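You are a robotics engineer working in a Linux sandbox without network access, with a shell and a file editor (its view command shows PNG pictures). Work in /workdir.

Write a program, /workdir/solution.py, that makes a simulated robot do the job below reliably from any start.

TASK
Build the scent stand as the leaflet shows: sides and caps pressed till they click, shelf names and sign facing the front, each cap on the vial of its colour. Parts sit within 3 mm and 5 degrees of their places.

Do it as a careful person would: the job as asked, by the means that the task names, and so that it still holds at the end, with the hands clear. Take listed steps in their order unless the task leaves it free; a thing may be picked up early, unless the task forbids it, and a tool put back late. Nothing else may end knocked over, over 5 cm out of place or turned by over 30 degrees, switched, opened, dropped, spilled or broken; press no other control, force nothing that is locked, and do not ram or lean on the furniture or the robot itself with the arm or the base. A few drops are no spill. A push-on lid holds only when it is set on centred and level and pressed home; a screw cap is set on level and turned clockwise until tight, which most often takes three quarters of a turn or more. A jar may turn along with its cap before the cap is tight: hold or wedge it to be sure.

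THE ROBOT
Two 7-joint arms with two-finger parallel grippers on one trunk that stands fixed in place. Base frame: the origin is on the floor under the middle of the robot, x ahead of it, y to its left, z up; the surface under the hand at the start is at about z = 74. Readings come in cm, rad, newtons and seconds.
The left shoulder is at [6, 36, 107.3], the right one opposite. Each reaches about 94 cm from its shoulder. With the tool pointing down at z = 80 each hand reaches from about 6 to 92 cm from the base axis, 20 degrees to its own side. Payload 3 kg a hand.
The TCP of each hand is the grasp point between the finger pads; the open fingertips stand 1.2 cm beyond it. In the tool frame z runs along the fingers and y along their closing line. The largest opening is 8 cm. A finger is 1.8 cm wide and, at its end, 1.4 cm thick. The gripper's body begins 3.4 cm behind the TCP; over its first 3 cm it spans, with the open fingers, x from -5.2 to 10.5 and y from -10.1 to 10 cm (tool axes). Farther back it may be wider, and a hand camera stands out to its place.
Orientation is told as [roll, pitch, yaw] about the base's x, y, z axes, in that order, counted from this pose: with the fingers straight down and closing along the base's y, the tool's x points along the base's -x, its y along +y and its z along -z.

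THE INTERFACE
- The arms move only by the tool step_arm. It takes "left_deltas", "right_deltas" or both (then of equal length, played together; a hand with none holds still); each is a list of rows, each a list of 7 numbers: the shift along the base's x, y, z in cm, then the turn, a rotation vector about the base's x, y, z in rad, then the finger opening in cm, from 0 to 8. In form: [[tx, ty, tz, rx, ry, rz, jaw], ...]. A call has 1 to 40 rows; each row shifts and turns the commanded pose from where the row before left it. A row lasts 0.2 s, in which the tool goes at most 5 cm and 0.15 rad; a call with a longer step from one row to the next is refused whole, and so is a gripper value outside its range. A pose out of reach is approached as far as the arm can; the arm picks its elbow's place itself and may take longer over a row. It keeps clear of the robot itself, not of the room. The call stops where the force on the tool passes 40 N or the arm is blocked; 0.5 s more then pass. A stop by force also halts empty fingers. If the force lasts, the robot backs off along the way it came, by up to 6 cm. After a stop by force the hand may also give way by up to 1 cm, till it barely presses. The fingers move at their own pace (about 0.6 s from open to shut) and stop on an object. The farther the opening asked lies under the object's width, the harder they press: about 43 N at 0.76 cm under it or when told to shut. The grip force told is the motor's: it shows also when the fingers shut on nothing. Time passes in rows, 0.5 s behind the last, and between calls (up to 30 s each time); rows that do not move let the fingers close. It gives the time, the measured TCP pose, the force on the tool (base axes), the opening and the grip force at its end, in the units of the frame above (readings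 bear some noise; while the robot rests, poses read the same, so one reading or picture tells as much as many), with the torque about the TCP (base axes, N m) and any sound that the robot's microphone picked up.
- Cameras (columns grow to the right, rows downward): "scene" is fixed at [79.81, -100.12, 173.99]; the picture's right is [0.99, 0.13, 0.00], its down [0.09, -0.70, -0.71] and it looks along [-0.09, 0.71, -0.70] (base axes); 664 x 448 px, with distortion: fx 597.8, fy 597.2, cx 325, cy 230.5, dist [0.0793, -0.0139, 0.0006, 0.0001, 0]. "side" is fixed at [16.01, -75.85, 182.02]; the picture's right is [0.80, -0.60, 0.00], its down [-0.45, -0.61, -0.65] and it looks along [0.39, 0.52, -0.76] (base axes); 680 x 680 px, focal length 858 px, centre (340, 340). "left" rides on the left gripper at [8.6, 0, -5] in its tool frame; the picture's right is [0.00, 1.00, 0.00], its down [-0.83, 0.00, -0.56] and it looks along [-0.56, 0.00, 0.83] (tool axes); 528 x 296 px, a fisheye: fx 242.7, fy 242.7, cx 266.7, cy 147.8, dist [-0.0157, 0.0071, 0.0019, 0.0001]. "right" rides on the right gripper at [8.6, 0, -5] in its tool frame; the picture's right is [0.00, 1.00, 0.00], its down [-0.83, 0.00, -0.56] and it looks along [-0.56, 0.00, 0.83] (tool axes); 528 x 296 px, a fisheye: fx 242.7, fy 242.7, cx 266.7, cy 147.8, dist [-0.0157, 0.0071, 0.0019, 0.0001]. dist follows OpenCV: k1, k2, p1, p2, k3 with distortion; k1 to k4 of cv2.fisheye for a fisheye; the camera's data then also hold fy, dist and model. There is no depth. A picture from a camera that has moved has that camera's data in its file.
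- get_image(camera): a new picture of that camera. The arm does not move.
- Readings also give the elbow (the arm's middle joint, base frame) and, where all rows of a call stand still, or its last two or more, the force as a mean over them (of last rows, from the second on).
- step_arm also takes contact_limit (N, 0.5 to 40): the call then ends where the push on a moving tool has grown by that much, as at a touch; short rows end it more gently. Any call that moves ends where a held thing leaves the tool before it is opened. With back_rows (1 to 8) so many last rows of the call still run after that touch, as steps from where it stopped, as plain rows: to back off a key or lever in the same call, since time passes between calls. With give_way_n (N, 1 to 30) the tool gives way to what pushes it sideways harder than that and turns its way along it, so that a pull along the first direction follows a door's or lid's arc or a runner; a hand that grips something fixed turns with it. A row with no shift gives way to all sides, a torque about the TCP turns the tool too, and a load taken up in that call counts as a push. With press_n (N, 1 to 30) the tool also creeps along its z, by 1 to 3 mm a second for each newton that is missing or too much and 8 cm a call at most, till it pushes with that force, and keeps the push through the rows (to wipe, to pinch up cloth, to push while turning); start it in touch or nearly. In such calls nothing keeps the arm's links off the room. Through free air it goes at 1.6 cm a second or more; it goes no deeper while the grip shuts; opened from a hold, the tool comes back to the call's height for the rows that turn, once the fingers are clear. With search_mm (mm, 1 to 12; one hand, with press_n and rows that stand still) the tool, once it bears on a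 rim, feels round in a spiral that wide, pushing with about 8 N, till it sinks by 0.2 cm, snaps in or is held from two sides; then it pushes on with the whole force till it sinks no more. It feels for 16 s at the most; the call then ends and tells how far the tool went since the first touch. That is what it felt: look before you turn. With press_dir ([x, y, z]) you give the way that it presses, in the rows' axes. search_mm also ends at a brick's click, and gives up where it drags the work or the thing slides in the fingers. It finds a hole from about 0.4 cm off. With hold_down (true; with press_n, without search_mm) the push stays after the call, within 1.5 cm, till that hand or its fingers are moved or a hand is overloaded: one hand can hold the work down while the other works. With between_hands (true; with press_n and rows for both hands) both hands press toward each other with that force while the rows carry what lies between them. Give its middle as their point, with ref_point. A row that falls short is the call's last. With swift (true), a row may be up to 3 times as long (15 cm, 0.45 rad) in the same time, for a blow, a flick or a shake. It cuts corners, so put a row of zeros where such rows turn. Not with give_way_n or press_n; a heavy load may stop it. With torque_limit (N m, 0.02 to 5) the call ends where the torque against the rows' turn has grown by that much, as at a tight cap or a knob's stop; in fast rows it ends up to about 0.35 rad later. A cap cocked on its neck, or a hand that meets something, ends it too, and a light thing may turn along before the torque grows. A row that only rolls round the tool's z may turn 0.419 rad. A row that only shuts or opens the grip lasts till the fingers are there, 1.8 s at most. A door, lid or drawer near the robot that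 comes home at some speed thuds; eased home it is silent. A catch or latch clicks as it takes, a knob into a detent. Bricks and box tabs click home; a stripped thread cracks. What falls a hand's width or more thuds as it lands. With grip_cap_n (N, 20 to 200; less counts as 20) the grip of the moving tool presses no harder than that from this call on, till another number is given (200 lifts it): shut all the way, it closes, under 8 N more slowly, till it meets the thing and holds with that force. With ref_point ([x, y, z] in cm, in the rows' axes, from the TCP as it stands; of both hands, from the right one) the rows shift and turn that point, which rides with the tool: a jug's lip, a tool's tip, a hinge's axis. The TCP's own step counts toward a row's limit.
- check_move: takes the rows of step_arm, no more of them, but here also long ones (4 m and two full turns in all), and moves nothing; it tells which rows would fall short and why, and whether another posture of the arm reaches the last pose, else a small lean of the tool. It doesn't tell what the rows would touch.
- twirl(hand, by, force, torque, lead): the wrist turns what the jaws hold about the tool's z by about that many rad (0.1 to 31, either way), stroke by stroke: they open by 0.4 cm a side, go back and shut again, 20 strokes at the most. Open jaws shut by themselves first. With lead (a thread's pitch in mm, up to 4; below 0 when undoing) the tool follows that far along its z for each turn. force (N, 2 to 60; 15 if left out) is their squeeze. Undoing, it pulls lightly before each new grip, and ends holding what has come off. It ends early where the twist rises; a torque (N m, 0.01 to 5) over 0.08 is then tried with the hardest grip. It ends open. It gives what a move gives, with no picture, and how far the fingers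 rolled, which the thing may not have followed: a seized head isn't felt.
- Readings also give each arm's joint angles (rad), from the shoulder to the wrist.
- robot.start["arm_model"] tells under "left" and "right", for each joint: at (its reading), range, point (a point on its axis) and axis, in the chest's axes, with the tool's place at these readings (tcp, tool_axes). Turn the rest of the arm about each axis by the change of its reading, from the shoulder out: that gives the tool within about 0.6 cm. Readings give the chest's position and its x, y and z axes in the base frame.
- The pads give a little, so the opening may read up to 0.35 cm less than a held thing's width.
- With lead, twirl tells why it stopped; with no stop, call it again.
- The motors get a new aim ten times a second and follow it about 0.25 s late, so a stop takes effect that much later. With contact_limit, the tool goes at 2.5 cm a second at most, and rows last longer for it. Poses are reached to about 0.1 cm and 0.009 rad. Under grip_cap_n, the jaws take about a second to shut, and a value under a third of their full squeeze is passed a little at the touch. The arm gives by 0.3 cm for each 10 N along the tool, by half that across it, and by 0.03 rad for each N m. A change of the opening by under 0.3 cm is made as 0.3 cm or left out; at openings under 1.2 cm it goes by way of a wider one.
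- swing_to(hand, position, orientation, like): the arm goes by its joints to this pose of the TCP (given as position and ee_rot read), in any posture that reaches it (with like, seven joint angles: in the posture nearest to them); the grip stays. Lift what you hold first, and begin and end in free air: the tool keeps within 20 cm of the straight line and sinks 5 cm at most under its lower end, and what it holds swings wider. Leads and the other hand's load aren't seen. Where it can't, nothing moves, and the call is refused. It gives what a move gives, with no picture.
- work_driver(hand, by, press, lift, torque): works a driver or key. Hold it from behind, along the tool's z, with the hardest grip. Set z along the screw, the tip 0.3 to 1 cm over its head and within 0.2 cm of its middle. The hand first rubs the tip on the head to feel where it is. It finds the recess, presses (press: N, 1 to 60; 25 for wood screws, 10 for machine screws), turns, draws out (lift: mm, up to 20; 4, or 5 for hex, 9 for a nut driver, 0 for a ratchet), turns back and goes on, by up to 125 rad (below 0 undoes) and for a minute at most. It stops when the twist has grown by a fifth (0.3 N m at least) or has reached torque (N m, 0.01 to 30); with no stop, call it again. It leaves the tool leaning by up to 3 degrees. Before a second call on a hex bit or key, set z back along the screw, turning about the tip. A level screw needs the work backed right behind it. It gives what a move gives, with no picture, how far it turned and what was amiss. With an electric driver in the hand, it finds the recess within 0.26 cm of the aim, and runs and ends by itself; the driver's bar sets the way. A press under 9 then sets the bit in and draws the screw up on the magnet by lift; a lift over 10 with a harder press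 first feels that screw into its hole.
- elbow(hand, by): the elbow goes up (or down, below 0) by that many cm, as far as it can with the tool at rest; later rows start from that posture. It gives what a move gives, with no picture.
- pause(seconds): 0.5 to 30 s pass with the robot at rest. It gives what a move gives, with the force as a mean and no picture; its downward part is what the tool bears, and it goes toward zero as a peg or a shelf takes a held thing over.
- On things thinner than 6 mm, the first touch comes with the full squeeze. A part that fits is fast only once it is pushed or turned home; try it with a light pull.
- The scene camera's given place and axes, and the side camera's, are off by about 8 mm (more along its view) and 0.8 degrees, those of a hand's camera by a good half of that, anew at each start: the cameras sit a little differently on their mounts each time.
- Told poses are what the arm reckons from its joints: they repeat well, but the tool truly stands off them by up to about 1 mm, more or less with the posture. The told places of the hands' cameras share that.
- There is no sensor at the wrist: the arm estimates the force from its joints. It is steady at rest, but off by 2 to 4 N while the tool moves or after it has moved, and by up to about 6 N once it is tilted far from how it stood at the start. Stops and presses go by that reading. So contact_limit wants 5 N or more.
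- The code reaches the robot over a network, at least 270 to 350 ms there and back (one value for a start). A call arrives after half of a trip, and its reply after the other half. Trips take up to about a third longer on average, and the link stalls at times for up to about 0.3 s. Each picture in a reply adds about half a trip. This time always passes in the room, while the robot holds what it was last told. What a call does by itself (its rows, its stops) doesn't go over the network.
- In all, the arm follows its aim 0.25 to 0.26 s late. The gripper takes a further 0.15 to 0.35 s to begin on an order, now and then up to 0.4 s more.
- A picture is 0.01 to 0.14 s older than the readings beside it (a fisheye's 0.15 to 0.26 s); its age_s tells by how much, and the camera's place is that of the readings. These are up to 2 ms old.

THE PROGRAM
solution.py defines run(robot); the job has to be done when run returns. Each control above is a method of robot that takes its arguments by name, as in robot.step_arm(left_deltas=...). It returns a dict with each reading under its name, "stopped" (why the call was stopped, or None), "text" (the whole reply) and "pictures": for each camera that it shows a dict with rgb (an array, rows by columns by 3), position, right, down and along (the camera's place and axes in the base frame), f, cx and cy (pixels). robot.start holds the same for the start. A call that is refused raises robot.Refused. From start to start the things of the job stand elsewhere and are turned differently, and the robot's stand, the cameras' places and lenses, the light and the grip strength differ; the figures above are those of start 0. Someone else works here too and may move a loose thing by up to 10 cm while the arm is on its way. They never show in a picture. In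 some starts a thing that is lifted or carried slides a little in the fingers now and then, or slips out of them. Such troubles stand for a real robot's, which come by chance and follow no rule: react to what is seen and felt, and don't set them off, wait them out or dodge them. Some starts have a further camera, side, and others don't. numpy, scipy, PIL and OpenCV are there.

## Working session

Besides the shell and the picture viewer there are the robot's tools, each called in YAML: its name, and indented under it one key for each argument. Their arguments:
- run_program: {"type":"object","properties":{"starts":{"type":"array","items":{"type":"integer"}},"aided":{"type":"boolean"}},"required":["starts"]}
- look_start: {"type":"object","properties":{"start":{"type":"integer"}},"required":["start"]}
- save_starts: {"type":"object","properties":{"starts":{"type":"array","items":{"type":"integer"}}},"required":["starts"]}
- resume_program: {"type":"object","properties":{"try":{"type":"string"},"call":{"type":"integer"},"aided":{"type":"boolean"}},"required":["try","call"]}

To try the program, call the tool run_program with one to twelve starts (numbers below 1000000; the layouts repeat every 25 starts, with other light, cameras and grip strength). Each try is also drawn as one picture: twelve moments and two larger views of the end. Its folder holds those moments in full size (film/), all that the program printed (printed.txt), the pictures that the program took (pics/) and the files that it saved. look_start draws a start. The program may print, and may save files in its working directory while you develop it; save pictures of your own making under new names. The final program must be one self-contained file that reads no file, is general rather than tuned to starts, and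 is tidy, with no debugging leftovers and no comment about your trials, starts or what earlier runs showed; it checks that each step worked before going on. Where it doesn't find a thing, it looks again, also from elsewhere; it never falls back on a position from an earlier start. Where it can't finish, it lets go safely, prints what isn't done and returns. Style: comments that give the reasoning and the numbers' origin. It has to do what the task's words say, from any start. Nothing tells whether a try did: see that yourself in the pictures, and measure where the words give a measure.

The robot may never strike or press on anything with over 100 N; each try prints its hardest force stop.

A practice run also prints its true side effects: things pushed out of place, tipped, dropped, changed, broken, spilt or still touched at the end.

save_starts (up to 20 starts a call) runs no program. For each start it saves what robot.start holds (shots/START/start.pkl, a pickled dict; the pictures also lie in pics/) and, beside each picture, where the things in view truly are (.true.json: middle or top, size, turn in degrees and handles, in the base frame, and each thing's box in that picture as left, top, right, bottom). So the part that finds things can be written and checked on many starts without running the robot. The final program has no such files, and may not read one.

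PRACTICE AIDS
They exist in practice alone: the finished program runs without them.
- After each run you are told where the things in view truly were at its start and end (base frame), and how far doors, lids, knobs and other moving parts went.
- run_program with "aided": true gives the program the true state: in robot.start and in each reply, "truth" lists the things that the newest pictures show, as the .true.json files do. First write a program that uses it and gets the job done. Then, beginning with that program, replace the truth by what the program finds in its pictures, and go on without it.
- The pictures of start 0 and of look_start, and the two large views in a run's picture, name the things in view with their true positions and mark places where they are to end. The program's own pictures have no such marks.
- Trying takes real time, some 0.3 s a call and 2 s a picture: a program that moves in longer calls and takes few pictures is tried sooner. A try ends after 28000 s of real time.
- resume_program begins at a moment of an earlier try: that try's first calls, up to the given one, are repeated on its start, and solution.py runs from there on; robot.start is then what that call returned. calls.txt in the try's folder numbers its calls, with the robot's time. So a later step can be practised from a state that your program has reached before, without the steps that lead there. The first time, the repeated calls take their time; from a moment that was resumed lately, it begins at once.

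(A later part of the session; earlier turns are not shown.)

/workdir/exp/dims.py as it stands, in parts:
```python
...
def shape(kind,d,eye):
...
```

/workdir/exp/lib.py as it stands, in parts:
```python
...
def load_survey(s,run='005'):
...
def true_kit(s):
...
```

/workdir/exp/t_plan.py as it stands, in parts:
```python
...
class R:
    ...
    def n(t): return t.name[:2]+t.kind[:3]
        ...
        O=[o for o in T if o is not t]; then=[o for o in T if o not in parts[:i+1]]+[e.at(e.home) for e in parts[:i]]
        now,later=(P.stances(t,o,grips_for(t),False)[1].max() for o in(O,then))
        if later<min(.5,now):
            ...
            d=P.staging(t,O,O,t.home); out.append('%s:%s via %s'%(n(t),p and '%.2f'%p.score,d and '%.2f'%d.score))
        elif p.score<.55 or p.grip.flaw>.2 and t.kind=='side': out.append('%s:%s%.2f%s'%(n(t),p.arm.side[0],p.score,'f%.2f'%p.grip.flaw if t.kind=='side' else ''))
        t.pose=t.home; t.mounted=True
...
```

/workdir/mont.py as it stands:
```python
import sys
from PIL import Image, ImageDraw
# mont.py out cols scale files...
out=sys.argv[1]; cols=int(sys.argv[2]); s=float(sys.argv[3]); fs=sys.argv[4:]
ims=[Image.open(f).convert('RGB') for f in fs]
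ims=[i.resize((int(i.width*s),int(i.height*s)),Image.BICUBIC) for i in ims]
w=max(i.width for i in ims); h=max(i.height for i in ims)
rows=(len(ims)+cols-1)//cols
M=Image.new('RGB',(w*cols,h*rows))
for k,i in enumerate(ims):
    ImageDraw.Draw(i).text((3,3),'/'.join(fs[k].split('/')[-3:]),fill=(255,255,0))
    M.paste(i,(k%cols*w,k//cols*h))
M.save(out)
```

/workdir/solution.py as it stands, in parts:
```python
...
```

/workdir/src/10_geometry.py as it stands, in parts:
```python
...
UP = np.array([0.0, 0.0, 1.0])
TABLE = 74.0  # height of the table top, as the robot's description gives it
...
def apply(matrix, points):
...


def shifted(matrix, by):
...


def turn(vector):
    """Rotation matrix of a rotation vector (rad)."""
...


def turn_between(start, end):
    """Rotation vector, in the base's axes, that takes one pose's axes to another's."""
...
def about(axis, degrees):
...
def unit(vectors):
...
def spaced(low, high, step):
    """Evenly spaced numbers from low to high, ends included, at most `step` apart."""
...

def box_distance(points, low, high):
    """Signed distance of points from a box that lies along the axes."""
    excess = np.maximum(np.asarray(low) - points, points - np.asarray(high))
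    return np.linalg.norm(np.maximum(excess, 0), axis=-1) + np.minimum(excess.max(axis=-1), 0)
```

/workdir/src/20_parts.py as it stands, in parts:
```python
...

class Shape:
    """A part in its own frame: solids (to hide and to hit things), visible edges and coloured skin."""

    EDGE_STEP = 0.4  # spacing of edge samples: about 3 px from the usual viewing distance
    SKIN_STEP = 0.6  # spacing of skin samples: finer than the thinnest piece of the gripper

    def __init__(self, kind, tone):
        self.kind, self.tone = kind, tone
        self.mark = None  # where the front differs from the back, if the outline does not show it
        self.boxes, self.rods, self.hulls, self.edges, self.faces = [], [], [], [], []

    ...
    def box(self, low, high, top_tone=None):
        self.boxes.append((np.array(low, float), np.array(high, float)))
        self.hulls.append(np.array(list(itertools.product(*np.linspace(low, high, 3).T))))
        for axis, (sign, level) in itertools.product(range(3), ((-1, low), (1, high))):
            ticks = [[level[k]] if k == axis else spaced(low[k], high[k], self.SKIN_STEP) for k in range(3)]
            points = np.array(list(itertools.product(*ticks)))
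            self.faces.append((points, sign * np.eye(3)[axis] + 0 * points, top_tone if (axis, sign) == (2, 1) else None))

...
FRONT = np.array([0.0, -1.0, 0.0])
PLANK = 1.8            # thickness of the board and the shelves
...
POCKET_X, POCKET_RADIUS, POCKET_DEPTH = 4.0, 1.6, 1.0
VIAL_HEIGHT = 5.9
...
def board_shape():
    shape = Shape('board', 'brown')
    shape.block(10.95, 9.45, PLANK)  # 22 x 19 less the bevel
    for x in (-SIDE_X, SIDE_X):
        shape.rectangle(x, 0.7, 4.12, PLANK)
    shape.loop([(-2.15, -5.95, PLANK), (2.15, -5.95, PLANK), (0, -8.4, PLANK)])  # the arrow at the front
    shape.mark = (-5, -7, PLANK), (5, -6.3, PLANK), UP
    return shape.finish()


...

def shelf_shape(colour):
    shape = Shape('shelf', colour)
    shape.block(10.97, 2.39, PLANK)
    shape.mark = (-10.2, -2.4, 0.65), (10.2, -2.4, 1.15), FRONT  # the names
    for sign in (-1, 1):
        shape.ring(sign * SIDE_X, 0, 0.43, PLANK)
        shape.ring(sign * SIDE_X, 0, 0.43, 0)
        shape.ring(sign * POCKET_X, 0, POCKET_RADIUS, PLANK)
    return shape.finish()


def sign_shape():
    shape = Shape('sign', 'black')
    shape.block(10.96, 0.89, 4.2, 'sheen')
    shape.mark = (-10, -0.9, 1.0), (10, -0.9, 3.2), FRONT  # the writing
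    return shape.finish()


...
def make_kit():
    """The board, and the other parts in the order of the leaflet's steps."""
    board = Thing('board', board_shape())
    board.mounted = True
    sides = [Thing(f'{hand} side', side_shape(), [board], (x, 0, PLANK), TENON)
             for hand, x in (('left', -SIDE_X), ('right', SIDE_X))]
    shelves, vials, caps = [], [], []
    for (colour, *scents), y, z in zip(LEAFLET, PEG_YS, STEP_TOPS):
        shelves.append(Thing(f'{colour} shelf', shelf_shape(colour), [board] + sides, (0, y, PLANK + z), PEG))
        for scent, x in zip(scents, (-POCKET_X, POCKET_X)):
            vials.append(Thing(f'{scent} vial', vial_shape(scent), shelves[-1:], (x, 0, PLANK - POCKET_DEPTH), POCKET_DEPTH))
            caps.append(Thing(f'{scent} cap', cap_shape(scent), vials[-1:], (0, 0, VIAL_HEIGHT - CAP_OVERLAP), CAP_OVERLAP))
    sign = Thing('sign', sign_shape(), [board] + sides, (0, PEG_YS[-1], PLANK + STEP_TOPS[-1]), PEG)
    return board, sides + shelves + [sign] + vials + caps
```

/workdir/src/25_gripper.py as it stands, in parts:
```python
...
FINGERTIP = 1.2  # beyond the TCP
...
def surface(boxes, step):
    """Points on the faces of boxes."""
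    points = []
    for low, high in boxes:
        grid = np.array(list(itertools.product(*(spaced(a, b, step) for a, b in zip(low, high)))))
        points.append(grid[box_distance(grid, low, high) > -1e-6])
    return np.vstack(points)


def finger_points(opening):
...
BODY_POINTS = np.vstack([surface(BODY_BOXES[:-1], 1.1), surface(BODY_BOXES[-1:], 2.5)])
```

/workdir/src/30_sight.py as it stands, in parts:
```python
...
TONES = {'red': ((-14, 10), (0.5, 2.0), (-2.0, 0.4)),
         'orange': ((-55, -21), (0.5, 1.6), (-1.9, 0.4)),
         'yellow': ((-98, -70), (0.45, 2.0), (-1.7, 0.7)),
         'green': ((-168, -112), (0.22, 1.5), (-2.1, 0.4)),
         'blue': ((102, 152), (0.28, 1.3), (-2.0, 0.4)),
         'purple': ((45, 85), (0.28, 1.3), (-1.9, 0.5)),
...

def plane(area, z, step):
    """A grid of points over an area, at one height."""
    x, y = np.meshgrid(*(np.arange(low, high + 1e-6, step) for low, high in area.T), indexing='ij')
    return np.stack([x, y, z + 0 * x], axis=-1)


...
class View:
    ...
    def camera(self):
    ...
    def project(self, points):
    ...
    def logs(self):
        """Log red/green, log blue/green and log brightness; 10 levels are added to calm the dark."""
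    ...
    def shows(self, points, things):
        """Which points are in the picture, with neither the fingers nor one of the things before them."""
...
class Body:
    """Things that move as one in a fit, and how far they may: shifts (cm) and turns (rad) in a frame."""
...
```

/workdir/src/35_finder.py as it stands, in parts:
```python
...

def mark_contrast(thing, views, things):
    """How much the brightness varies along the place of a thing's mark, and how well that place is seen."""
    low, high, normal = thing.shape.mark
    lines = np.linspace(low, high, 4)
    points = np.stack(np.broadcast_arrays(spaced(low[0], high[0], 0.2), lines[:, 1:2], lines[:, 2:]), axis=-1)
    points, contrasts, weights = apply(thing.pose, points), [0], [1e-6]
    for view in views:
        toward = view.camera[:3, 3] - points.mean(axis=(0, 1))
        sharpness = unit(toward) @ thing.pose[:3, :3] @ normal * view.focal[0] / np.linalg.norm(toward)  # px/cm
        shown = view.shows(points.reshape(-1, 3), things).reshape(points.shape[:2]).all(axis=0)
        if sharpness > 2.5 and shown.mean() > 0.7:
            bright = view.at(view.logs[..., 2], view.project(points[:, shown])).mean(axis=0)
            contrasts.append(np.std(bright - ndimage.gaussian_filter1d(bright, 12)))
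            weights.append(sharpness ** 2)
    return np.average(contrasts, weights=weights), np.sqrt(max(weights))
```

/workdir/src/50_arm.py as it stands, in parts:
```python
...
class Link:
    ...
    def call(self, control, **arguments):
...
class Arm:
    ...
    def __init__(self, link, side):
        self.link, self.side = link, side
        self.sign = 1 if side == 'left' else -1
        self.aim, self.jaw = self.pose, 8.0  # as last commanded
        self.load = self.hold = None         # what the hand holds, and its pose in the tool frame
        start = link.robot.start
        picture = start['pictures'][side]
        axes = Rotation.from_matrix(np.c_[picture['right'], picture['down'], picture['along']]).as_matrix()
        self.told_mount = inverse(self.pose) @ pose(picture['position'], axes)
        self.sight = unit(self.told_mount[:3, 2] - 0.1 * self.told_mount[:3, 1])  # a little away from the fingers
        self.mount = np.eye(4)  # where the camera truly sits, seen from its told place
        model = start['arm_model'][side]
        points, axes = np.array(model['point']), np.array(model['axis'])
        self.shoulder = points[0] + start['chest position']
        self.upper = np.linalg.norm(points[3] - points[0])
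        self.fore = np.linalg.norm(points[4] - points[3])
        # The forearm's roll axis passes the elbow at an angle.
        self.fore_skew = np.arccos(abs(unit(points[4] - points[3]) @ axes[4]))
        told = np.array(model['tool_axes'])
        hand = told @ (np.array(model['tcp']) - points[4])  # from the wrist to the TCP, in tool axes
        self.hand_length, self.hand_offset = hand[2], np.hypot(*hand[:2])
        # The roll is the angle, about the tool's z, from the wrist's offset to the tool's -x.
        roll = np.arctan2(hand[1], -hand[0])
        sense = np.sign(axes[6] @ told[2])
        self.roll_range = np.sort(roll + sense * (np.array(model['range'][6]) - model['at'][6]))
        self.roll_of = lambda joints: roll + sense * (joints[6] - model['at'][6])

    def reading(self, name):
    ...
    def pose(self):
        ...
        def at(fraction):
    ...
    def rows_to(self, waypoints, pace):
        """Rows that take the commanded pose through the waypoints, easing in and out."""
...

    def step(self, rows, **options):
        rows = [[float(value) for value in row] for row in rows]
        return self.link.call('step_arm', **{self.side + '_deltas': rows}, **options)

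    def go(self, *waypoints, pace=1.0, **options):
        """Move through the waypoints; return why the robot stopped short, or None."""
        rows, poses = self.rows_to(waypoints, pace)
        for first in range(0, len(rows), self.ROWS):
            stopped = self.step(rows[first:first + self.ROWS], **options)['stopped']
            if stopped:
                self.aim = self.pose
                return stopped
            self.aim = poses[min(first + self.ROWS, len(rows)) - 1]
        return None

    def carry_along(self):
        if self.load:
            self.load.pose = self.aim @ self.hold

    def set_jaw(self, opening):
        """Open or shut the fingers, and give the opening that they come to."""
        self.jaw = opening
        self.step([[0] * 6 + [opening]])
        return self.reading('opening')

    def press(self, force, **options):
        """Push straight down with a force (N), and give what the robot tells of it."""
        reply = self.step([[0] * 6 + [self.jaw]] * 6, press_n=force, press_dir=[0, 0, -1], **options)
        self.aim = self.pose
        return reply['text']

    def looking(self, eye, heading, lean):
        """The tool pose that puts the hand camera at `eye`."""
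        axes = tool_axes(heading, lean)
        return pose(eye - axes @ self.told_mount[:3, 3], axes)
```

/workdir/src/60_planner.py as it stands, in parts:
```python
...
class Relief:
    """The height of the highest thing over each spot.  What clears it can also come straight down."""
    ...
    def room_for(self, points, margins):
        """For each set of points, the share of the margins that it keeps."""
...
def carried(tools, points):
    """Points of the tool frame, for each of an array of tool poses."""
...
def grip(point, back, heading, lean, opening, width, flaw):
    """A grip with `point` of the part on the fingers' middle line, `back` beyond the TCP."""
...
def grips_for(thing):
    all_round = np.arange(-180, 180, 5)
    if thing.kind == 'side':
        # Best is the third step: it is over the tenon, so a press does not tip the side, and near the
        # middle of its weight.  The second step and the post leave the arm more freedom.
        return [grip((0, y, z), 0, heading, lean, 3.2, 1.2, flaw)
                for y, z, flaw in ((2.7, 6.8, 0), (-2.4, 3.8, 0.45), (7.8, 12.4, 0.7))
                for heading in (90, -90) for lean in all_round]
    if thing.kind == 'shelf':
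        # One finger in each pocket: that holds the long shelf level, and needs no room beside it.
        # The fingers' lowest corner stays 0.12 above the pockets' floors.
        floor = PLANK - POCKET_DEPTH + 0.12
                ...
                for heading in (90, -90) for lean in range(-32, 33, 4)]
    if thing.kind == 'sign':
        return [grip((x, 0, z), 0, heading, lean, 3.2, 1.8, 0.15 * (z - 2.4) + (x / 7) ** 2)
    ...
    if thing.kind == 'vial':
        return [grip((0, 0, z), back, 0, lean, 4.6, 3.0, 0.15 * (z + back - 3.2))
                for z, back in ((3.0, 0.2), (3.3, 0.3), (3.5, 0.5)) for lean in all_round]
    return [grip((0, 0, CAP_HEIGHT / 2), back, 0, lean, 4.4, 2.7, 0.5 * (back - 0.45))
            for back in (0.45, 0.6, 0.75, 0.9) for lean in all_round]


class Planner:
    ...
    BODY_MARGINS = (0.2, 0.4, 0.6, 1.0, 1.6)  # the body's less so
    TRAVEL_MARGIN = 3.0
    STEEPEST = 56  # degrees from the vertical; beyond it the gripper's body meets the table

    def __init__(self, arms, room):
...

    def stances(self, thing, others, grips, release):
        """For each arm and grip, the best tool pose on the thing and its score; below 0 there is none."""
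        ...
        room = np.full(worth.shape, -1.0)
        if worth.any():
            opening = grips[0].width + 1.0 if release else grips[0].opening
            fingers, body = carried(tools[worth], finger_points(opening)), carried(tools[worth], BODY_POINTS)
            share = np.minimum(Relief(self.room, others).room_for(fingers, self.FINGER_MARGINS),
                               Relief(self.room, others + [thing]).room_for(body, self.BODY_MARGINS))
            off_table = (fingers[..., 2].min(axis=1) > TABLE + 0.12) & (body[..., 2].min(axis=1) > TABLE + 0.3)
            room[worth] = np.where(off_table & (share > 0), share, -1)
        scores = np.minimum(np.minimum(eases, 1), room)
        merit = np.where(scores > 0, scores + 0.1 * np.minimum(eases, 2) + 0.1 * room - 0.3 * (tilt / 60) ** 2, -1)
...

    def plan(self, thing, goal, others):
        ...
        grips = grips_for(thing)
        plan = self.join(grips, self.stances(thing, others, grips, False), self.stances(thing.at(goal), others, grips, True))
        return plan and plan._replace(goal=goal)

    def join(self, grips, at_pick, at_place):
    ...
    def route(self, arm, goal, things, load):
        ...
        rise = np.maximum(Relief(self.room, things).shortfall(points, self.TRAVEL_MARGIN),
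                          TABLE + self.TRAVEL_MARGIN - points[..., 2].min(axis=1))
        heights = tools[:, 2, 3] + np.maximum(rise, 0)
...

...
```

View /workdir/v/a.png

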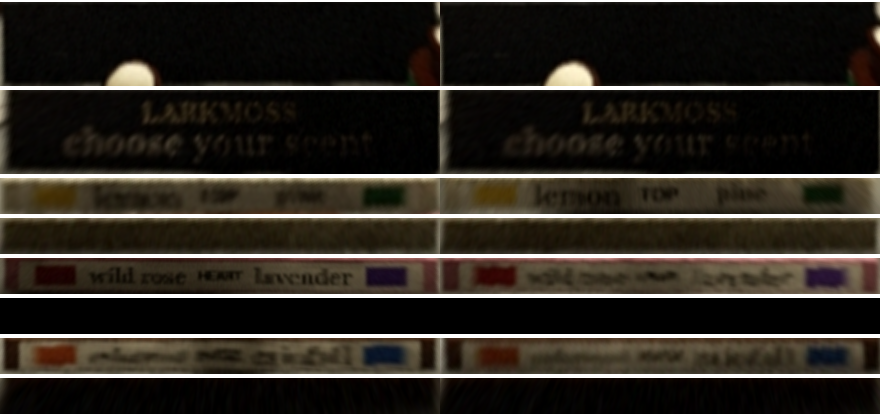

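```bash
cd /workdir; cat > exp/t_mark.py <<'EOF'
from exp.lib import *
def patch(xs,ys,zs): return np.array(list(itertools.product(*(spaced(*r,0.2) if np.ndim(r) else [r] for r in (xs,ys,zs)))))
def hv(c):
    h=np.radians(np.mean(TONES[c][0])); return np.array([np.cos(h),np.sin(h),0])
M={'board':(patch((-.7,.7),(-7.2,-6.4),1.8),np.vstack([patch((-5,-3),(-7.2,-6.4),1.8),patch((3,5),(-7.2,-6.4),1.8)]),UP,UP),
   'sign':(patch((-3.6,3.6),-.9,(2.5,3.2)),np.vstack([patch((-9,-5),-.9,(2.5,3.2)),patch((5,9),-.9,(2.5,3.2))]),FRONT,UP)}
for c,l,r in LEAFLET: M[c+' shelf']=(patch((-8.8,-7.6),-2.4,(.7,1.1)),patch((7.6,8.8),-2.4,(.7,1.1)),FRONT,unit(hv(l)-hv(r)))
res={}
for s in range(12):
    arms,views=load_survey(s); kit=true_kit(s); T=[t for t in kit.values() if t.pose is not None]
    fit(views,[Body([t],ON_TABLE) for t in T],T,(8,6,4,3,2.5),calibrate=True)
    for name,(A,B,nrm,w) in M.items():
        t=kit[name]
        if t.pose is None: continue
        for k,P in enumerate((t.pose,t.pose@pose(axes=about('z',180)))):
            for v in views:
                a,b=apply(P,A),apply(P,B); to=v.camera[:3,3]-a.mean(0); sh=unit(to)@P[:3,:3]@nrm*243/np.linalg.norm(to)
                sa,sb=v.shows(a,T),v.shows(b,T)
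                if sh>2 and min(sa.mean(),sb.mean())>.6:
                    f=cv2.blur(v.logs@np.float32(w),(2,2))
                    res.setdefault((name,k),[]).append((sh,np.median(v.at(f,v.project(a[sa])))-np.median(v.at(f,v.project(b[sb]))),s))
for k,r in res.items():
    r=np.array(r); o=''
    for lo,hi in((2,3),(3,4.5),(4.5,20)):
        q=r[(r[:,0]>lo)&(r[:,0]<=hi),1]
        o+=' | n%d '%len(q)+(' '.join('%.2f'%x for x in np.percentile(q,[0,10,50,90,100])) if len(q) else '')
    print(k,o)
EOF
python -m exp.t_mark
```

```text
('board', 0)  | n8 0.76 0.78 0.92 0.96 1.02 | n42 0.70 0.77 0.95 1.16 1.24 | n62 0.54 0.70 0.97 1.27 1.48
('board', 1)  | n14 0.01 0.03 0.05 0.08 0.08 | n47 -0.42 0.02 0.05 0.07 0.10 | n51 -0.51 -0.08 0.03 0.13 0.34
('sign', 0)  | n32 0.16 0.26 0.45 0.59 0.64 | n24 0.11 0.24 0.47 0.53 0.65 | n0 
('sign', 1)  | n3 -0.17 -0.15 -0.10 0.05 0.08 | n9 -0.23 -0.18 -0.14 -0.02 0.04 | n0 
('brown shelf', 0)  | n36 0.03 0.49 0.63 0.83 1.02 | n24 0.27 0.64 0.92 1.14 1.26 | n0 
('brown shelf', 1)  | n7 -0.26 -0.18 0.04 0.08 0.08 | n2 0.00 0.01 0.05 0.09 0.10 | n0 
('pink shelf', 0)  | n9 0.29 0.30 0.40 0.46 0.47 | n33 0.48 0.57 0.70 0.90 0.97 | n0 
('cream shelf', 0)  | n27 0.01 0.15 0.30 0.40 0.44 | n16 0.27 0.33 0.40 0.55 0.60 | n0 
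('cream shelf', 1)  | n6 -0.01 -0.01 0.02 0.03 0.04 | n4 0.05 0.05 0.06 0.08 0.08 | n0 
('pink shelf', 1)  | n3 -0.00 0.00 0.02 0.03 0.03 | n2 0.02 0.02 0.02 0.02 0.02 | n0 
```

```bash
cd /workdir; for d in runs/005_start* runs/006_start0 runs/007_start0; do echo $d $(stat -c %y $d/solution.py | cut -c12-19) $(stat -c %y $d/pics/000_left.png | cut -c12-19) $(stat -c %y $d/film.png | cut -c12-19) $(tail -1 $d/calls.txt); done; cat runs/007_start0/calls.txt | tr '\n' ';' | sed 's/ s step_arm//g; s/ s get_image/i/g'
```

```text
runs/005_start0 23:38:02 00:00:00 00:00:00 29 61.9 s get_image
runs/005_start1 23:38:19 00:00:00 00:00:00 29 59.6 s get_image
runs/005_start10 23:37:44 00:00:00 00:00:00 29 59.4 s get_image
runs/005_start11 23:38:03 00:00:00 00:00:00 29 57.3 s get_image
runs/005_start2 23:38:19 00:00:00 00:00:00 29 58.4 s get_image
runs/005_start3 23:38:03 00:00:00 00:00:00 29 63.0 s get_image
runs/005_start4 23:38:19 00:00:00 00:00:00 29 58.8 s get_image
runs/005_start5 23:37:47 00:00:00 00:00:00 29 61.5 s get_image
runs/005_start6 23:38:00 00:00:00 00:00:00 29 57.0 s get_image
runs/005_start7 23:38:15 00:00:00 00:00:00 29 55.9 s get_image
runs/005_start8 23:37:47 00:00:00 00:00:00 29 60.6 s get_image
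runs/005_start9 23:37:46 00:00:00 00:00:00 29 58.8 s get_image
runs/006_start0 00:18:40 00:00:00 00:00:00 36 114.4 s get_image
runs/007_start0 00:20:29 00:00:00 00:00:00 114 296.7 s step_arm
1 4.1;2 6.2;3 6.5i;4 8.8;5 9.2i;6 12.7;7 13.1i;8 18.5;9 19.0i;10 22.8;11 23.2i;12 28.8;13 32.8;14 33.2i;15 35.6;16 36.0i;17 40.2;18 40.6i;19 46.1;20 46.4i;21 50.3;22 50.7i;23 72.3;24 76.5;25 76.9i;26 81.4;27 81.8i;28 85.7;29 86.1i;30 90.6;31 95.7;32 96.1i;33 103.4;34 103.8i;35 107.7;36 108.1i;37 112.8;38 113.1i;39 113.8i;40 114.4i;41 119.4;42 124.8;43 125.1i;44 129.8;45 130.2i;46 130.8i;47 131.4i;48 137.8;49 138.2i;50 141.7;51 142.1i;52 147.1;53 147.5i;54 148.1i;55 153.1;56 153.5i;57 162.2;58 162.6i;59 164.1;60 165.3;61 168.6;62 170.1;63 171.8;64 177.9;65 178.3i;66 179.6;67 182.0;68 183.5;69 185.2;70 186.5;71 188.0;72 188.4i;73 198.0;74 198.3i;75 200.8;76 202.1;77 205.3;78 206.9;79 208.5;80 211.4;81 211.8i;82 213.1;83 214.2;84 216.4;85 234.1;86 236.2;87 238.2;88 240.6;89 242.2;90 243.5;91 245.2;92 245.6i;93 251.8;94 257.5;95 257.9i;96 260.1;97 261.1;98 264.4;99 266.6;100 268.3;101 273.5;102 273.8i;103 275.3;104 276.4;105 278.7;106 280.8;107 282.9;108 285.0;109 287.4;110 289.0;111 290.5;112 292.5;113 292.9i;114 296.7;
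```

```bash
cd /workdir; python mont.py v/a.png 2 0.62 runs/007_start0/fit058.jpg runs/007_start0/fit065.jpg runs/007_start0/fit081.jpg runs/007_start0/fit095.jpg; ls runs/003_start0 runs/004_start0; cut -c1-200 runs/004_start0/printed.txt | head -30
```

```text
runs/003_start0:
calls.txt
film
film.png
log.pkl
pics
printed.txt
solution.py

runs/004_start0:
calls.txt
film
film.png
pics
printed.txt
solution.py
go right [ 50  -8 100] err [-0.09 -0.03  0.  ] [-0.002  0.     0.   ] None F [0.0, -1.3, -0.5] op 8.01 0.1 [] t 2.1 1.2
go left [ 50  30 105] err [-0.09 -0.01 -0.1 ] [-0.    -0.002 -0.007] None F [-1.3, 1.1, 0.4] op 8.01 0.0 [] t 5.8 1.9
go right [ 50  -8 100] err [ 0.03  0.01 -0.01] [0.    0.    0.002] None F [-0.3, -1.8, -0.3] op 8.01 0.1 [] t 6.9 0.9
go left [ 50.     7.   108.59] err [0.01 0.01 0.06] [ 0.003  0.003 -0.002] None F [-3.1, -0.4, 0.0] op 8.01 0.1 [] t 9.4 1.2
pic 0 left 0.9
go right [ 50  -8 100] err [ 0.04 -0.01 -0.02] [-0.002  0.002 -0.006] None F [0.9, 0.2, 0.6] op 8.01 0.1 [] t 13.7 2.2
go left [ 50.     7.   108.59] err [ 0.03 -0.07  0.05] [ 0.002  0.003 -0.002] None F [-3.9, -0.3, -0.7] op 8.01 0.0 [] t 14.8 0.9
pic 1 left 0.7
   {} [50.04, -8.01, 99.98] [0.002, 0.002, 1.564] F [0.8, 0.1, 0.5] T [0.04, 0.29, 0.04] op 0.0 33.7 t 17.0 | None | ['left_mean force: [-3.97, -0.34, -0.72]', 'right_mean force: [0.84, 0.18, 0.53]']
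pic 2 left 0.8
pic 3 right 0.9
   {} [50.04, -8.01, 99.98] [0.002, 0.002, 1.564] F [0.9, 0.1, 0.6] T [0.04, 0.29, 0.04] op 2.99 0.1 t 19.6 | None | ['left_mean force: [-3.97, -0.32, -0.72]', 'right_mean force: [0.86, 0.18, 0.53]']
pic 4 right 0.9
   {} [50.04, -7.98, 99.99] [0.002, 0.002, 1.562] F [0.9, 0.5, 0.1] T [0.16, 0.4, -0.01] op 8.01 0.2 t 22.0 | None | ['left_mean force: [-3.99, -0.35, -0.73]', 'right_mean force: [0.83, 0.28, 0.3]']
go right [ 50  -8 100] err [0.05 0.06 0.01] [0.002 0.003 0.006] None F [-0.6, -0.3, -0.5] op 8.01 0.1 [] t 25.7 1.8
go left [ 50.     7.   108.59] err [-0.02  0.05 -0.02] [-0.004 -0.004  0.004] None F [-2.9, 0.1, 1.6] op 8.01 0.1 [] t 26.9 0.9
pic 5 left 0.8
go right [ 50  -8 100] err [-0.03 -0.1   0.01] [ 0.005 -0.002  0.   ] None F [0.3, -0.4, -0.2] op 8.01 0.1 [] t 31.2 2.0
go right [ 50  -8 100] err [-0.02  0.02  0.  ] [-0.002  0.004 -0.002] None F [-0.4, -1.0, -0.8] op 8.01 0.1 [] t 34.9 2.1
go left [ 45  35 105] err [ 0.    0.01 -0.1 ] [-0.002 -0.002  0.003] None F [-2.2, 0.2, 1.0] op 8.01 0.1 [] t 38.8 2.1
small moves
   {} [50.0, -7.97, 99.99] [-0.002, 0.003, 0.002] F [0.1, -1.0, -0.7] T [0.05, 0.09, -0.06] op 8.01 0.2 t 39.9 | None | ['left_mean force: [-2.28, 0.02, 1.04]', 'right_mean force: [0.06, -1.04, -0.75]
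   {} [50.1, -7.99, 99.99] [-0.002, 0.003, 0.002] F [-0.6, -0.8, -0.2] T [-0.01, 0.02, -0.11] op 8.01 0.1 t 40.9 | None | []
   {} [50.1, -7.99, 99.98] [-0.002, 0.003, 0.002] F [-0.5, -0.7, -0.2] T [-0.02, 0.03, -0.11] op 8.01 0.0 t 42.0 | None | []
   {} [50.2, -7.95, 100.01] [-0.002, 0.003, 0.002] F [-0.3, -0.8, -0.6] T [-0.05, -0.05, -0.12] op 8.01 0.2 t 43.0 | None | []
   {} [50.1, -7.96, 100.0] [-0.002, 0.003, 0.002] F [-0.1, -0.7, -0.8] T [0.02, -0.09, -0.1] op 8.01 0.1 t 44.2 | None | []
   {} [50.1, -7.96, 100.0] [-0.002, 0.003, 0.002] F [-0.1, -0.6, -0.8] T [0.02, -0.09, -0.11] op 8.01 0.1 t 45.3 | None | []
   {} [50.08, -7.86, 100.0] [-0.002, 0.003, 0.002] F [-0.2, -1.0, -0.9] T [0.04, -0.02, -0.11] op 8.01 0.1 t 46.4 | None | []
   {} [50.09, -7.97, 99.99] [-0.002, 0.003, 0.002] F [-0.1, -0.5, -1.0] T [-0.02, 0.03, -0.05] op 8.01 0.0 t 47.6 | None | []
   {} [50.09, -7.96, 99.99] [-0.002, 0.003, 0.002] F [-0.2, -0.5, -0.9] T [-0.03, 0.01, -0.06] op 8.01 0.1 t 48.7 | None | ['left_mean force: [-2.27, -0.01, 1.0]', 'right_mean force: [-0.12, -0.56, -0
```

View /workdir/v/a.png

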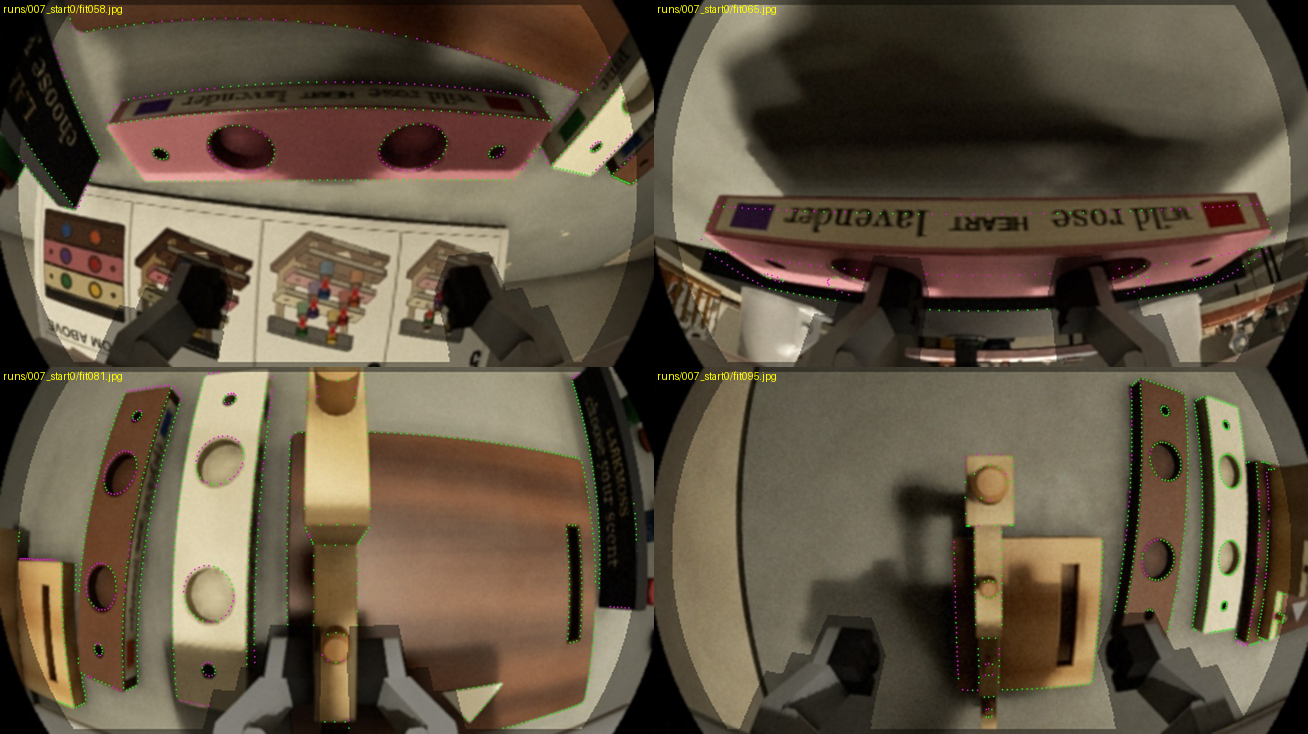

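```bash
cd /workdir; cat > solution.py <<'EOF'
import numpy as np,re
def run(robot):
    def sh(r): print(r['right_position'],r['right_contact_force'],r['right_opening'],r['right_grasp_force'],r['stopped'] and r['stopped'][:90] or ''); return r
    def st(rows,**k): return sh(robot.step_arm(right_deltas=rows,**k))
    for o in (5.9,5.6,5.3,5.0,4.7,4.4,4.0,0):
        st([[0]*6+[o]])
    st([[0,0,1,0,0,0,0]]*2); robot.get_image(camera='right')
EOF
```

```text
(no output)
```

resume_program:
  try: "007_start0"
  call: 61

```text
start 0: the program ran to its end; ended at 182 s after 10 calls; force stops 0; side effects: sc shelf2 is still touched; picture: runs/012_start0/film.png
truly, at the start (base frame, cm): stand board middle [69.0, -7.9, 74.9], turned -90.0 degrees; brown shelf middle [72.7, 15.9, 74.9], turned -6.0 degrees; orange vial middle [84.2, -35.1, 76.9], turned 39.0 degrees; blue vial middle [73.8, -29.5, 76.9], turned -98.0 degrees; pink shelf middle [84.4, -8.1, 74.9], turned -81.0 degrees; red vial middle [73.8, -41.8, 76.9], turned 14.0 degrees; purple vial middle [82.8, -45.2, 76.9], turned -31.0 degrees; cream shelf middle [72.7, 7.6, 74.9], turned -1.0 degrees; yellow vial middle [75.3, -35.4, 76.9], turned -23.0 degrees; green vial middle [85.4, -29.1, 76.9], turned 17.0 degrees; name board middle [77.7, -23.2, 76.1], turned 175.0 degrees; stepped side middle [64.4, 29.9, 82.5], turned -90.0 degrees; stepped side middle [64.4, 23.9, 82.5], turned -90.0 degrees; orange cap middle [49.9, -28.2, 74.9], turned -100.0 degrees; blue cap middle [68.6, -42.3, 74.9], turned -96.0 degrees; red cap middle [67.7, -29.6, 74.9], turned 60.0 degrees
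truly, at the end (base frame, cm): stand board middle [69.0, -7.9, 74.9], turned -90.0 degrees; brown shelf middle [72.7, 15.9, 74.9], turned -6.0 degrees; orange vial middle [84.2, -35.1, 76.9], turned 39.0 degrees; blue vial middle [73.8, -29.5, 76.9], turned -98.0 degrees; pink shelf middle [84.0, -8.1, 76.5], turned -81.0 degrees; red vial middle [73.8, -41.8, 76.9], turned 14.0 degrees; purple vial middle [82.8, -45.2, 76.9], turned -31.0 degrees; cream shelf middle [72.7, 7.6, 74.9], turned -1.0 degrees; yellow vial middle [75.3, -35.4, 76.9], turned -23.0 degrees; green vial middle [85.4, -29.1, 76.9], turned 17.0 degrees; name board middle [77.7, -23.2, 76.1], turned 175.0 degrees; stepped side middle [64.4, 29.9, 82.5], turned -90.0 degrees; stepped side middle [64.4, 23.9, 82.5], turned -90.0 degrees; orange cap middle [49.9, -28.2, 74.9], turned -100.0 degrees; blue cap middle [68.6, -42.3, 74.9], turned -96.0 degrees; red cap middle [67.7, -29.6, 74.9], turned 60.0 degrees
[84.0, -8.02, 76.51] [-0.1, -0.8, -2.0] 5.9 0.1 
[84.0, -8.02, 76.51] [0.0, -0.7, -2.0] 5.61 0.0 
[84.0, -8.03, 76.62] [0.5, -0.5, -0.2] 5.32 0.6 
[84.03, -8.04, 76.82] [-0.1, -0.7, 2.8] 4.84 4.3 
[83.99, -8.04, 76.83] [0.4, -0.9, 2.3] 4.8 19.3 
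[83.99, -8.04, 76.83] [0.4, -1.1, 2.3] 4.8 19.4 
[83.99, -8.03, 76.83] [-2.4, -1.9, 4.2] 4.75 41.2 
[83.99, -8.03, 76.83] [-2.3, -2.0, 4.2] 4.75 41.3 
[83.99, -8.09, 78.46] [0.2, -0.4, -2.3] 4.75 41.5
```

```bash
cd /workdir; python - <<'EOF'
import re
def sub(f,a,b,n=1):
    s=open(f).read(); assert s.count(a)>=1,(f,a); open(f,'w').write(s.replace(a,b) if n==0 else s.replace(a,b,n))
# ---- geometry
sub('src/10_geometry.py','''def box_distance(''','''def lattice(low, high, step):
    """Evenly spaced points that fill a box; it may be flat."""
    return np.array(list(itertools.product(*(spaced(a, b, step) if b > a else [a] for a, b in zip(low, high)))))


def box_distance(''')
# ---- parts
f='src/20_parts.py'
sub(f,'''class Shape:''','''# What tells a part's front from its back: on the face with this normal, the points `ink` differ from
# the points `blank`, in the direction `colour` of (log red/green, log blue/green, log brightness).
Mark = namedtuple('Mark', 'normal ink blank colour')
BRIGHTER = np.array([0.0, 0.0, 1.0])


class Shape:''')
sub(f,"self.mark = None  # where the front differs from the back, if the outline does not show it","self.mark = None  # only where the outline does not show the front")
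sub(f,'''            ticks = [[level[k]] if k == axis else spaced(low[k], high[k], self.SKIN_STEP) for k in range(3)]
            points = np.array(list(itertools.product(*ticks)))
''','''            points = lattice(*(np.where(np.arange(3) == axis, level, end) for end in (low, high)), self.SKIN_STEP)
''')
sub(f,"    shape.mark = (-5, -7, PLANK), (5, -6.3, PLANK), UP\n","""    arrow = lattice((-0.7, -7.2, PLANK), (0.7, -6.4, PLANK), 0.2)
    shape.mark = Mark(UP, arrow, np.vstack([arrow + (x, 0, 0) for x in (-4, 4)]), BRIGHTER)
""")
sub(f,"def shelf_shape(colour):","def shelf_shape(colour, left_scent, right_scent):")
sub(f,"    shape.mark = (-10.2, -2.4, 0.65), (10.2, -2.4, 1.15), FRONT  # the names\n","""    swatch = lattice((-8.8, -2.4, 0.7), (-7.6, -2.4, 1.1), 0.2)  # each name has its vial's colour beside it
    shape.mark = Mark(FRONT, swatch, swatch * (-1, 1, 1), unit(hue_of(left_scent) - hue_of(right_scent)))
""")
sub(f,"    shape.mark = (-10, -0.9, 1.0), (10, -0.9, 3.2), FRONT  # the writing\n","""    title, beside = lattice((-3.6, -0.9, 2.5), (3.6, -0.9, 3.2), 0.2), lattice((5, -0.9, 2.5), (9, -0.9, 3.2), 0.2)
    shape.mark = Mark(FRONT, title, np.vstack([beside, beside * (-1, 1, 1)]), BRIGHTER)
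""")
sub(f,"shelf_shape(colour), [board]","shelf_shape(colour, *scents), [board]")
sub('src/25_gripper.py','''    points = []
    for low, high in boxes:
        grid = np.array(list(itertools.product(*(spaced(a, b, step) for a, b in zip(low, high)))))
        points.append(grid[box_distance(grid, low, high) > -1e-6])
    return np.vstack(points)
''','''    grids = [lattice(low, high, step) for low, high in boxes]
    return np.vstack([grid[box_distance(grid, *box) > -1e-6] for grid, box in zip(grids, boxes)])
''')
sub('src/30_sight.py','''def plane(area''','''def hue_of(tone):
    """A tone's direction in (log red/green, log blue/green, log brightness)."""
    return about('z', np.mean(TONES[tone][0]))[:, 0]


def plane(area''')
s=open('src/35_finder.py').read(); i=s.index('def mark_contrast')
open('src/35_finder.py','w').write(s[:i]+'''def mark_evidence(thing, views, things):
    """Above 0 if a thing's mark is where its pose puts it, below 0 if that face is blank; a good view counts 1."""
    normal, ink, blank, colour = thing.shape.mark
    evidence = 0
    for view in views:
        toward = view.camera[:3, 3] - apply(thing.pose, ink.mean(axis=0))
        sharpness = unit(toward) @ thing.pose[:3, :3] @ normal * view.focal[0] / np.linalg.norm(toward)  # px/cm
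        patches = [apply(thing.pose, points) for points in (ink, blank)]
        shown = [view.shows(points, things) for points in patches]
        if sharpness > 2 and min(part.mean() for part in shown) > 0.6:
            image = cv2.blur(view.logs @ np.float32(colour), (2, 2))
            inked, plain = (np.median(view.at(image, view.project(points[part]))) for points, part in zip(patches, shown))
            # A blank face gives up to 0.1, a mark from 0.27 on.
            evidence += np.clip((inked - plain - 0.18) / 0.12, -1, 1) * min(sharpness / 4.5, 1.3) ** 2
    return evidence


''')
# ---- arm
f='src/50_arm.py'
sub(f,"        self.roll_of = lambda joints: roll + sense * (joints[6] - model['at'][6])\n","")
s=open(f).read(); i=s.index('    def step(self'); j=s.index('    def looking(')
open(f,'w').write(s[:i]+'''    def step(self, rows, **options):
        rows = [[float(value) for value in row] for row in rows]
        reply = self.link.call('step_arm', **{self.side + '_deltas': rows}, **options)
        if reply['stopped']:
            self.aim = self.pose
        return reply

    def go(self, *waypoints, pace=1.0, **options):
        """Move through the waypoints; return why the robot stopped short, or None."""
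        rows, poses = self.rows_to(waypoints, pace)
        for first in range(0, len(rows), self.ROWS):
            stopped = self.step(rows[first:first + self.ROWS], **options)['stopped']
            if stopped:
                return stopped
            self.aim = poses[min(first + self.ROWS, len(rows)) - 1]
        return None

    def take_bearings(self):
        """In free air the tool is where it was told to be, so its reading corrects what the rows have summed up.

        A single reading is off by the 0.1 cm and 0.009 rad to which poses are reached: it counts by half.
        """
        shift, swing = self.pose[:3, 3] - self.aim[:3, 3], turn_between(self.aim, self.pose)
        share = 0.5 if np.linalg.norm(shift) < 0.2 and np.linalg.norm(swing) < 0.015 else 1
        self.aim = pose(self.aim[:3, 3] + share * shift, turn(share * swing) @ self.aim[:3, :3])

    def set_jaw(self, *openings):
        """Bring the fingers to each opening in turn, and give the one that they come to."""
        self.jaw = openings[-1]
        self.step([[0] * 6 + [opening] for opening in openings])
        return self.reading('opening')

    def press(self, force, rows, **options):
        """Push straight down with a force (N) for some rows, and give what the robot tells of it."""
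        self.strained = True
        return self.step([[0] * 6 + [self.jaw]] * rows, press_n=force, press_dir=[0, 0, -1], **options)['text']

    def relax(self):
        """A push leaves the commanded pose up to 2 cm beyond the tool's: command the pose that it has."""
        if self.strained:
            self.aim, self.strained = shifted(self.pose, 0.1 * UP), False
            self.link.call('swing_to', hand=self.side, position=self.aim[:3, 3].tolist(),
                           orientation=self.reading('ee_rot'), like=self.reading('joint angles'))

'''+s[j:])
sub(f,"        start = link.robot.start\n","        self.strained = False                # whether a push has left the commanded pose off the tool's\n        start = link.robot.start\n")
# ---- planner
f='src/60_planner.py'
s=open(f).read(); i=s.index("        # One finger in each pocket"); j=s.index("    if thing.kind == 'sign'")
open(f,'w').write(s[:i]+'''        # Across its middle; or with one finger in each pocket, which needs no room beside the shelf and
        # lets the tool lean out to a far one.  The fingers' lowest corner stays clear of what is below.
        def dipping(floor, lean):
            return 0, 0, floor + 0.45 * np.cos(np.radians(lean)) + 0.9 * np.sin(np.radians(abs(lean)))

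        return ([grip(dipping(0.25, lean), FINGERTIP - 0.45, heading, lean, 6.2, 4.8, (lean / 70) ** 2)
                 for heading in (0, 180) for lean in range(-40, 41, 5)]
                + [grip(dipping(PLANK - POCKET_DEPTH + 0.15, lean), FINGERTIP - 0.45, heading, lean,
                        2 * POCKET_X - 1.5, 2 * (POCKET_X - POCKET_RADIUS), 0.3 + (lean / 35) ** 2)
                   for heading in (90, -90) for lean in range(-32, 33, 4)])
'''+s[j:])
sub(f,'''        if worth.any():
            opening = grips[0].width + 1.0 if release else grips[0].opening
            fingers, body = carried(tools[worth], finger_points(opening)), carried(tools[worth], BODY_POINTS)
            share = np.minimum(Relief(self.room, others).room_for(fingers, self.FINGER_MARGINS),
                               Relief(self.room, others + [thing]).room_for(body, self.BODY_MARGINS))
            off_table = (fingers[..., 2].min(axis=1) > TABLE + 0.12) & (body[..., 2].min(axis=1) > TABLE + 0.3)
            room[worth] = np.where(off_table & (share > 0), share, -1)
''','''        openings = np.array([grip.opening for grip in grips])[:, None]
        around, with_thing = Relief(self.room, others), Relief(self.room, others + [thing])
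        for opening in np.unique(openings[worth.any(axis=1)]):
            these = worth & (openings == opening)
            fingers, body = carried(tools[these], finger_points(opening)), carried(tools[these], BODY_POINTS)
            share = np.minimum(around.room_for(fingers, self.FINGER_MARGINS), with_thing.room_for(body, self.BODY_MARGINS))
            off_table = (fingers[..., 2].min(axis=1) > TABLE + 0.12) & (body[..., 2].min(axis=1) > TABLE + 0.3)
            room[these] = np.where(off_table & (share > 0), share, -1)
''')
s=open(f).read()
s=s.replace("grips, release):","grips):").replace("grips, False)","grips)").replace("grips, True)","grips)")
s=s.replace("lean, 3.2, 1.2, flaw)","lean, 2.8, 1.2, flaw)").replace("lean, 4.6, 3.0,","lean, 4.4, 3.0,").replace("lean, 4.4, 2.7,","lean, 4.1, 2.7,")
s=s.replace("    TRAVEL_MARGIN = 3.0\n","    TRAVEL_MARGIN = 3.0\n    TRAVEL_FLOOR = TABLE + VIAL_HEIGHT + 1  # clears a vial that someone has moved into the way\n")
s=s.replace("TABLE + self.TRAVEL_MARGIN - points[..., 2].min(axis=1))","self.TRAVEL_FLOOR - points[..., 2].min(axis=1))")
open(f,'w').write(s)
sub('exp/t_plan.py',"grips_for(t),False)","grips_for(t))")
sub('exp/t_plan.py',"elif p.score<.55 or p.grip.flaw>.2 and t.kind=='side': out.append('%s:%s%.2f%s'%(n(t),p.arm.side[0],p.score,'f%.2f'%p.grip.flaw if t.kind=='side' else ''))","elif p.score<.55 or p.grip.flaw>.2 and t.kind in('side','shelf'): out.append('%s:%s%.2f%s'%(n(t),p.arm.side[0],p.score,'f%.2f'%p.grip.flaw if t.kind in('side','shelf') else ''))")
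EOF
(python -m exp.t_plan 0 1 2 3 4 5 6 7 8 9 10 11 12 > /tmp/a.txt &  python -m exp.t_plan 13 14 15 16 17 18 19 20 21 22 23 24 > /tmp/b.txt; wait); cat /tmp/a.txt /tmp/b.txt
```

```text
0 | -90 | early pishe -1.00>1.00 0.99(48,-5) | lesid:l0.80f0.45 | crshe:None via 0.80 | sisig:r0.40 | 9s
1 | -88 | early pishe 0.10>0.52 0.52(48,-2) | early sisig -1.00>1.00 0.80(55,-2) | crshe:0.27 via 0.69 | 10s
2 | 161 | early pishe -1.00>0.34 0.34(42,-2) | early sisig -1.00>1.00 0.86(48,-22) | lesid:0.01 via 0.80 | crshe:l0.60f0.35 | orvia:r0.52 | 9s
3 | -90 | early pishe -1.00>0.40 0.40(48,-2) | early sisig -1.00>1.00 0.83(40,-2) | risid:l1.00f0.45 | crshe:l0.40f0.31 | 10s
4 | -92 | lesid:l1.00f0.70 | risid:l1.00f0.70 | brshe:l1.00f0.31 | 9s
5 | 177 | pishe:r0.60f0.51 | crshe:None via 0.95 | 9s
6 | -13 | brshe:l1.00f0.30 | pishe:l1.00f0.30 | crshe:l0.80f0.42 | 9s
7 | -95 | early sisig -1.00>1.00 1.00(40,-2) | lesid:l1.00f0.45 | risid:l1.00f0.45 | crshe:None via 1.00 | 10s
8 | -86 | early pishe -1.00>0.42 0.42(45,-2) | early sisig -1.00>1.00 1.00(52,0) | brshe:l1.00f0.30 | crshe:None via 0.80 | 10s
9 | -93 | lesid:l1.00f0.70 | risid:l0.86f0.45 | crshe:None via 1.00 | sisig:r0.54 | 10s
10 | -94 | early pishe 0.33>1.00 0.80(42,-5) | brshe:l1.00f0.30 | crshe:l0.60f0.42 | 9s
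11 | -90 | brshe:l1.00f0.30 | pishe:l0.80f0.31 | crshe:None via 1.00 | 10s
12 | 12 | brshe:l1.00f0.30 | pishe:r1.00f0.30 | 9s
13 | -89 | early pishe -1.00>0.12 0.12(45,5) | early sisig -1.00>1.00 0.80(45,-18) | pishe:r1.00f0.31 | crshe:l0.40f0.31 | 9s
14 | -92 | brshe:l1.00f0.30 | pishe:r0.80f0.42 | crshe:0.20 via 0.80 | 9s
15 | -88 | early pishe -1.00>0.80 0.80(45,-2) | early sisig -1.00>1.00 1.00(52,-2) | crshe:None via 0.80 | 9s
16 | -85 | early sisig -1.00>1.00 1.00(40,5) | crshe:l0.60f0.35 | 10s
17 | -90 | early pishe -1.00>1.00 0.95(42,2) | early sisig -1.00>1.00 0.90(35,0) | lesid:l1.00f0.45 | crshe:None via 0.80 | 10s
18 | -91 | lesid:l1.00f0.70 | risid:l0.42f0.00 | brshe:l1.00f0.30 | pishe:r1.00f0.31 | crshe:None via 0.80 | sisig:0.33 via 1.00 | 10s
19 | -89 | early pishe 0.20>1.00 0.84(42,-2) | early sisig -1.00>1.00 1.00(50,-2) | brshe:l1.00f0.30 | pishe:l1.00f0.31 | crshe:l0.60f0.35 | 9s
20 | -4 | pishe:None via None | 10s
21 | -8 | early sisig 0.20>1.00 1.00(32,8) | pishe:l1.00f0.35 | crshe:l0.60f0.35 | 10s
22 | -92 | early sisig 0.33>1.00 0.98(38,0) | lesid:l1.00f0.45 | pishe:r1.00f0.31 | crshe:l0.60f0.35 | 10s
23 | -85 | early sisig -1.00>1.00 1.00(42,0) | pishe:r0.58f0.51 | crshe:0.20 via 0.80 | 10s
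24 | -82 | early pishe 0.31>0.80 0.80(38,2) | early sisig -1.00>1.00 1.00(45,2) | crshe:0.20 via 0.80 | 10s
```

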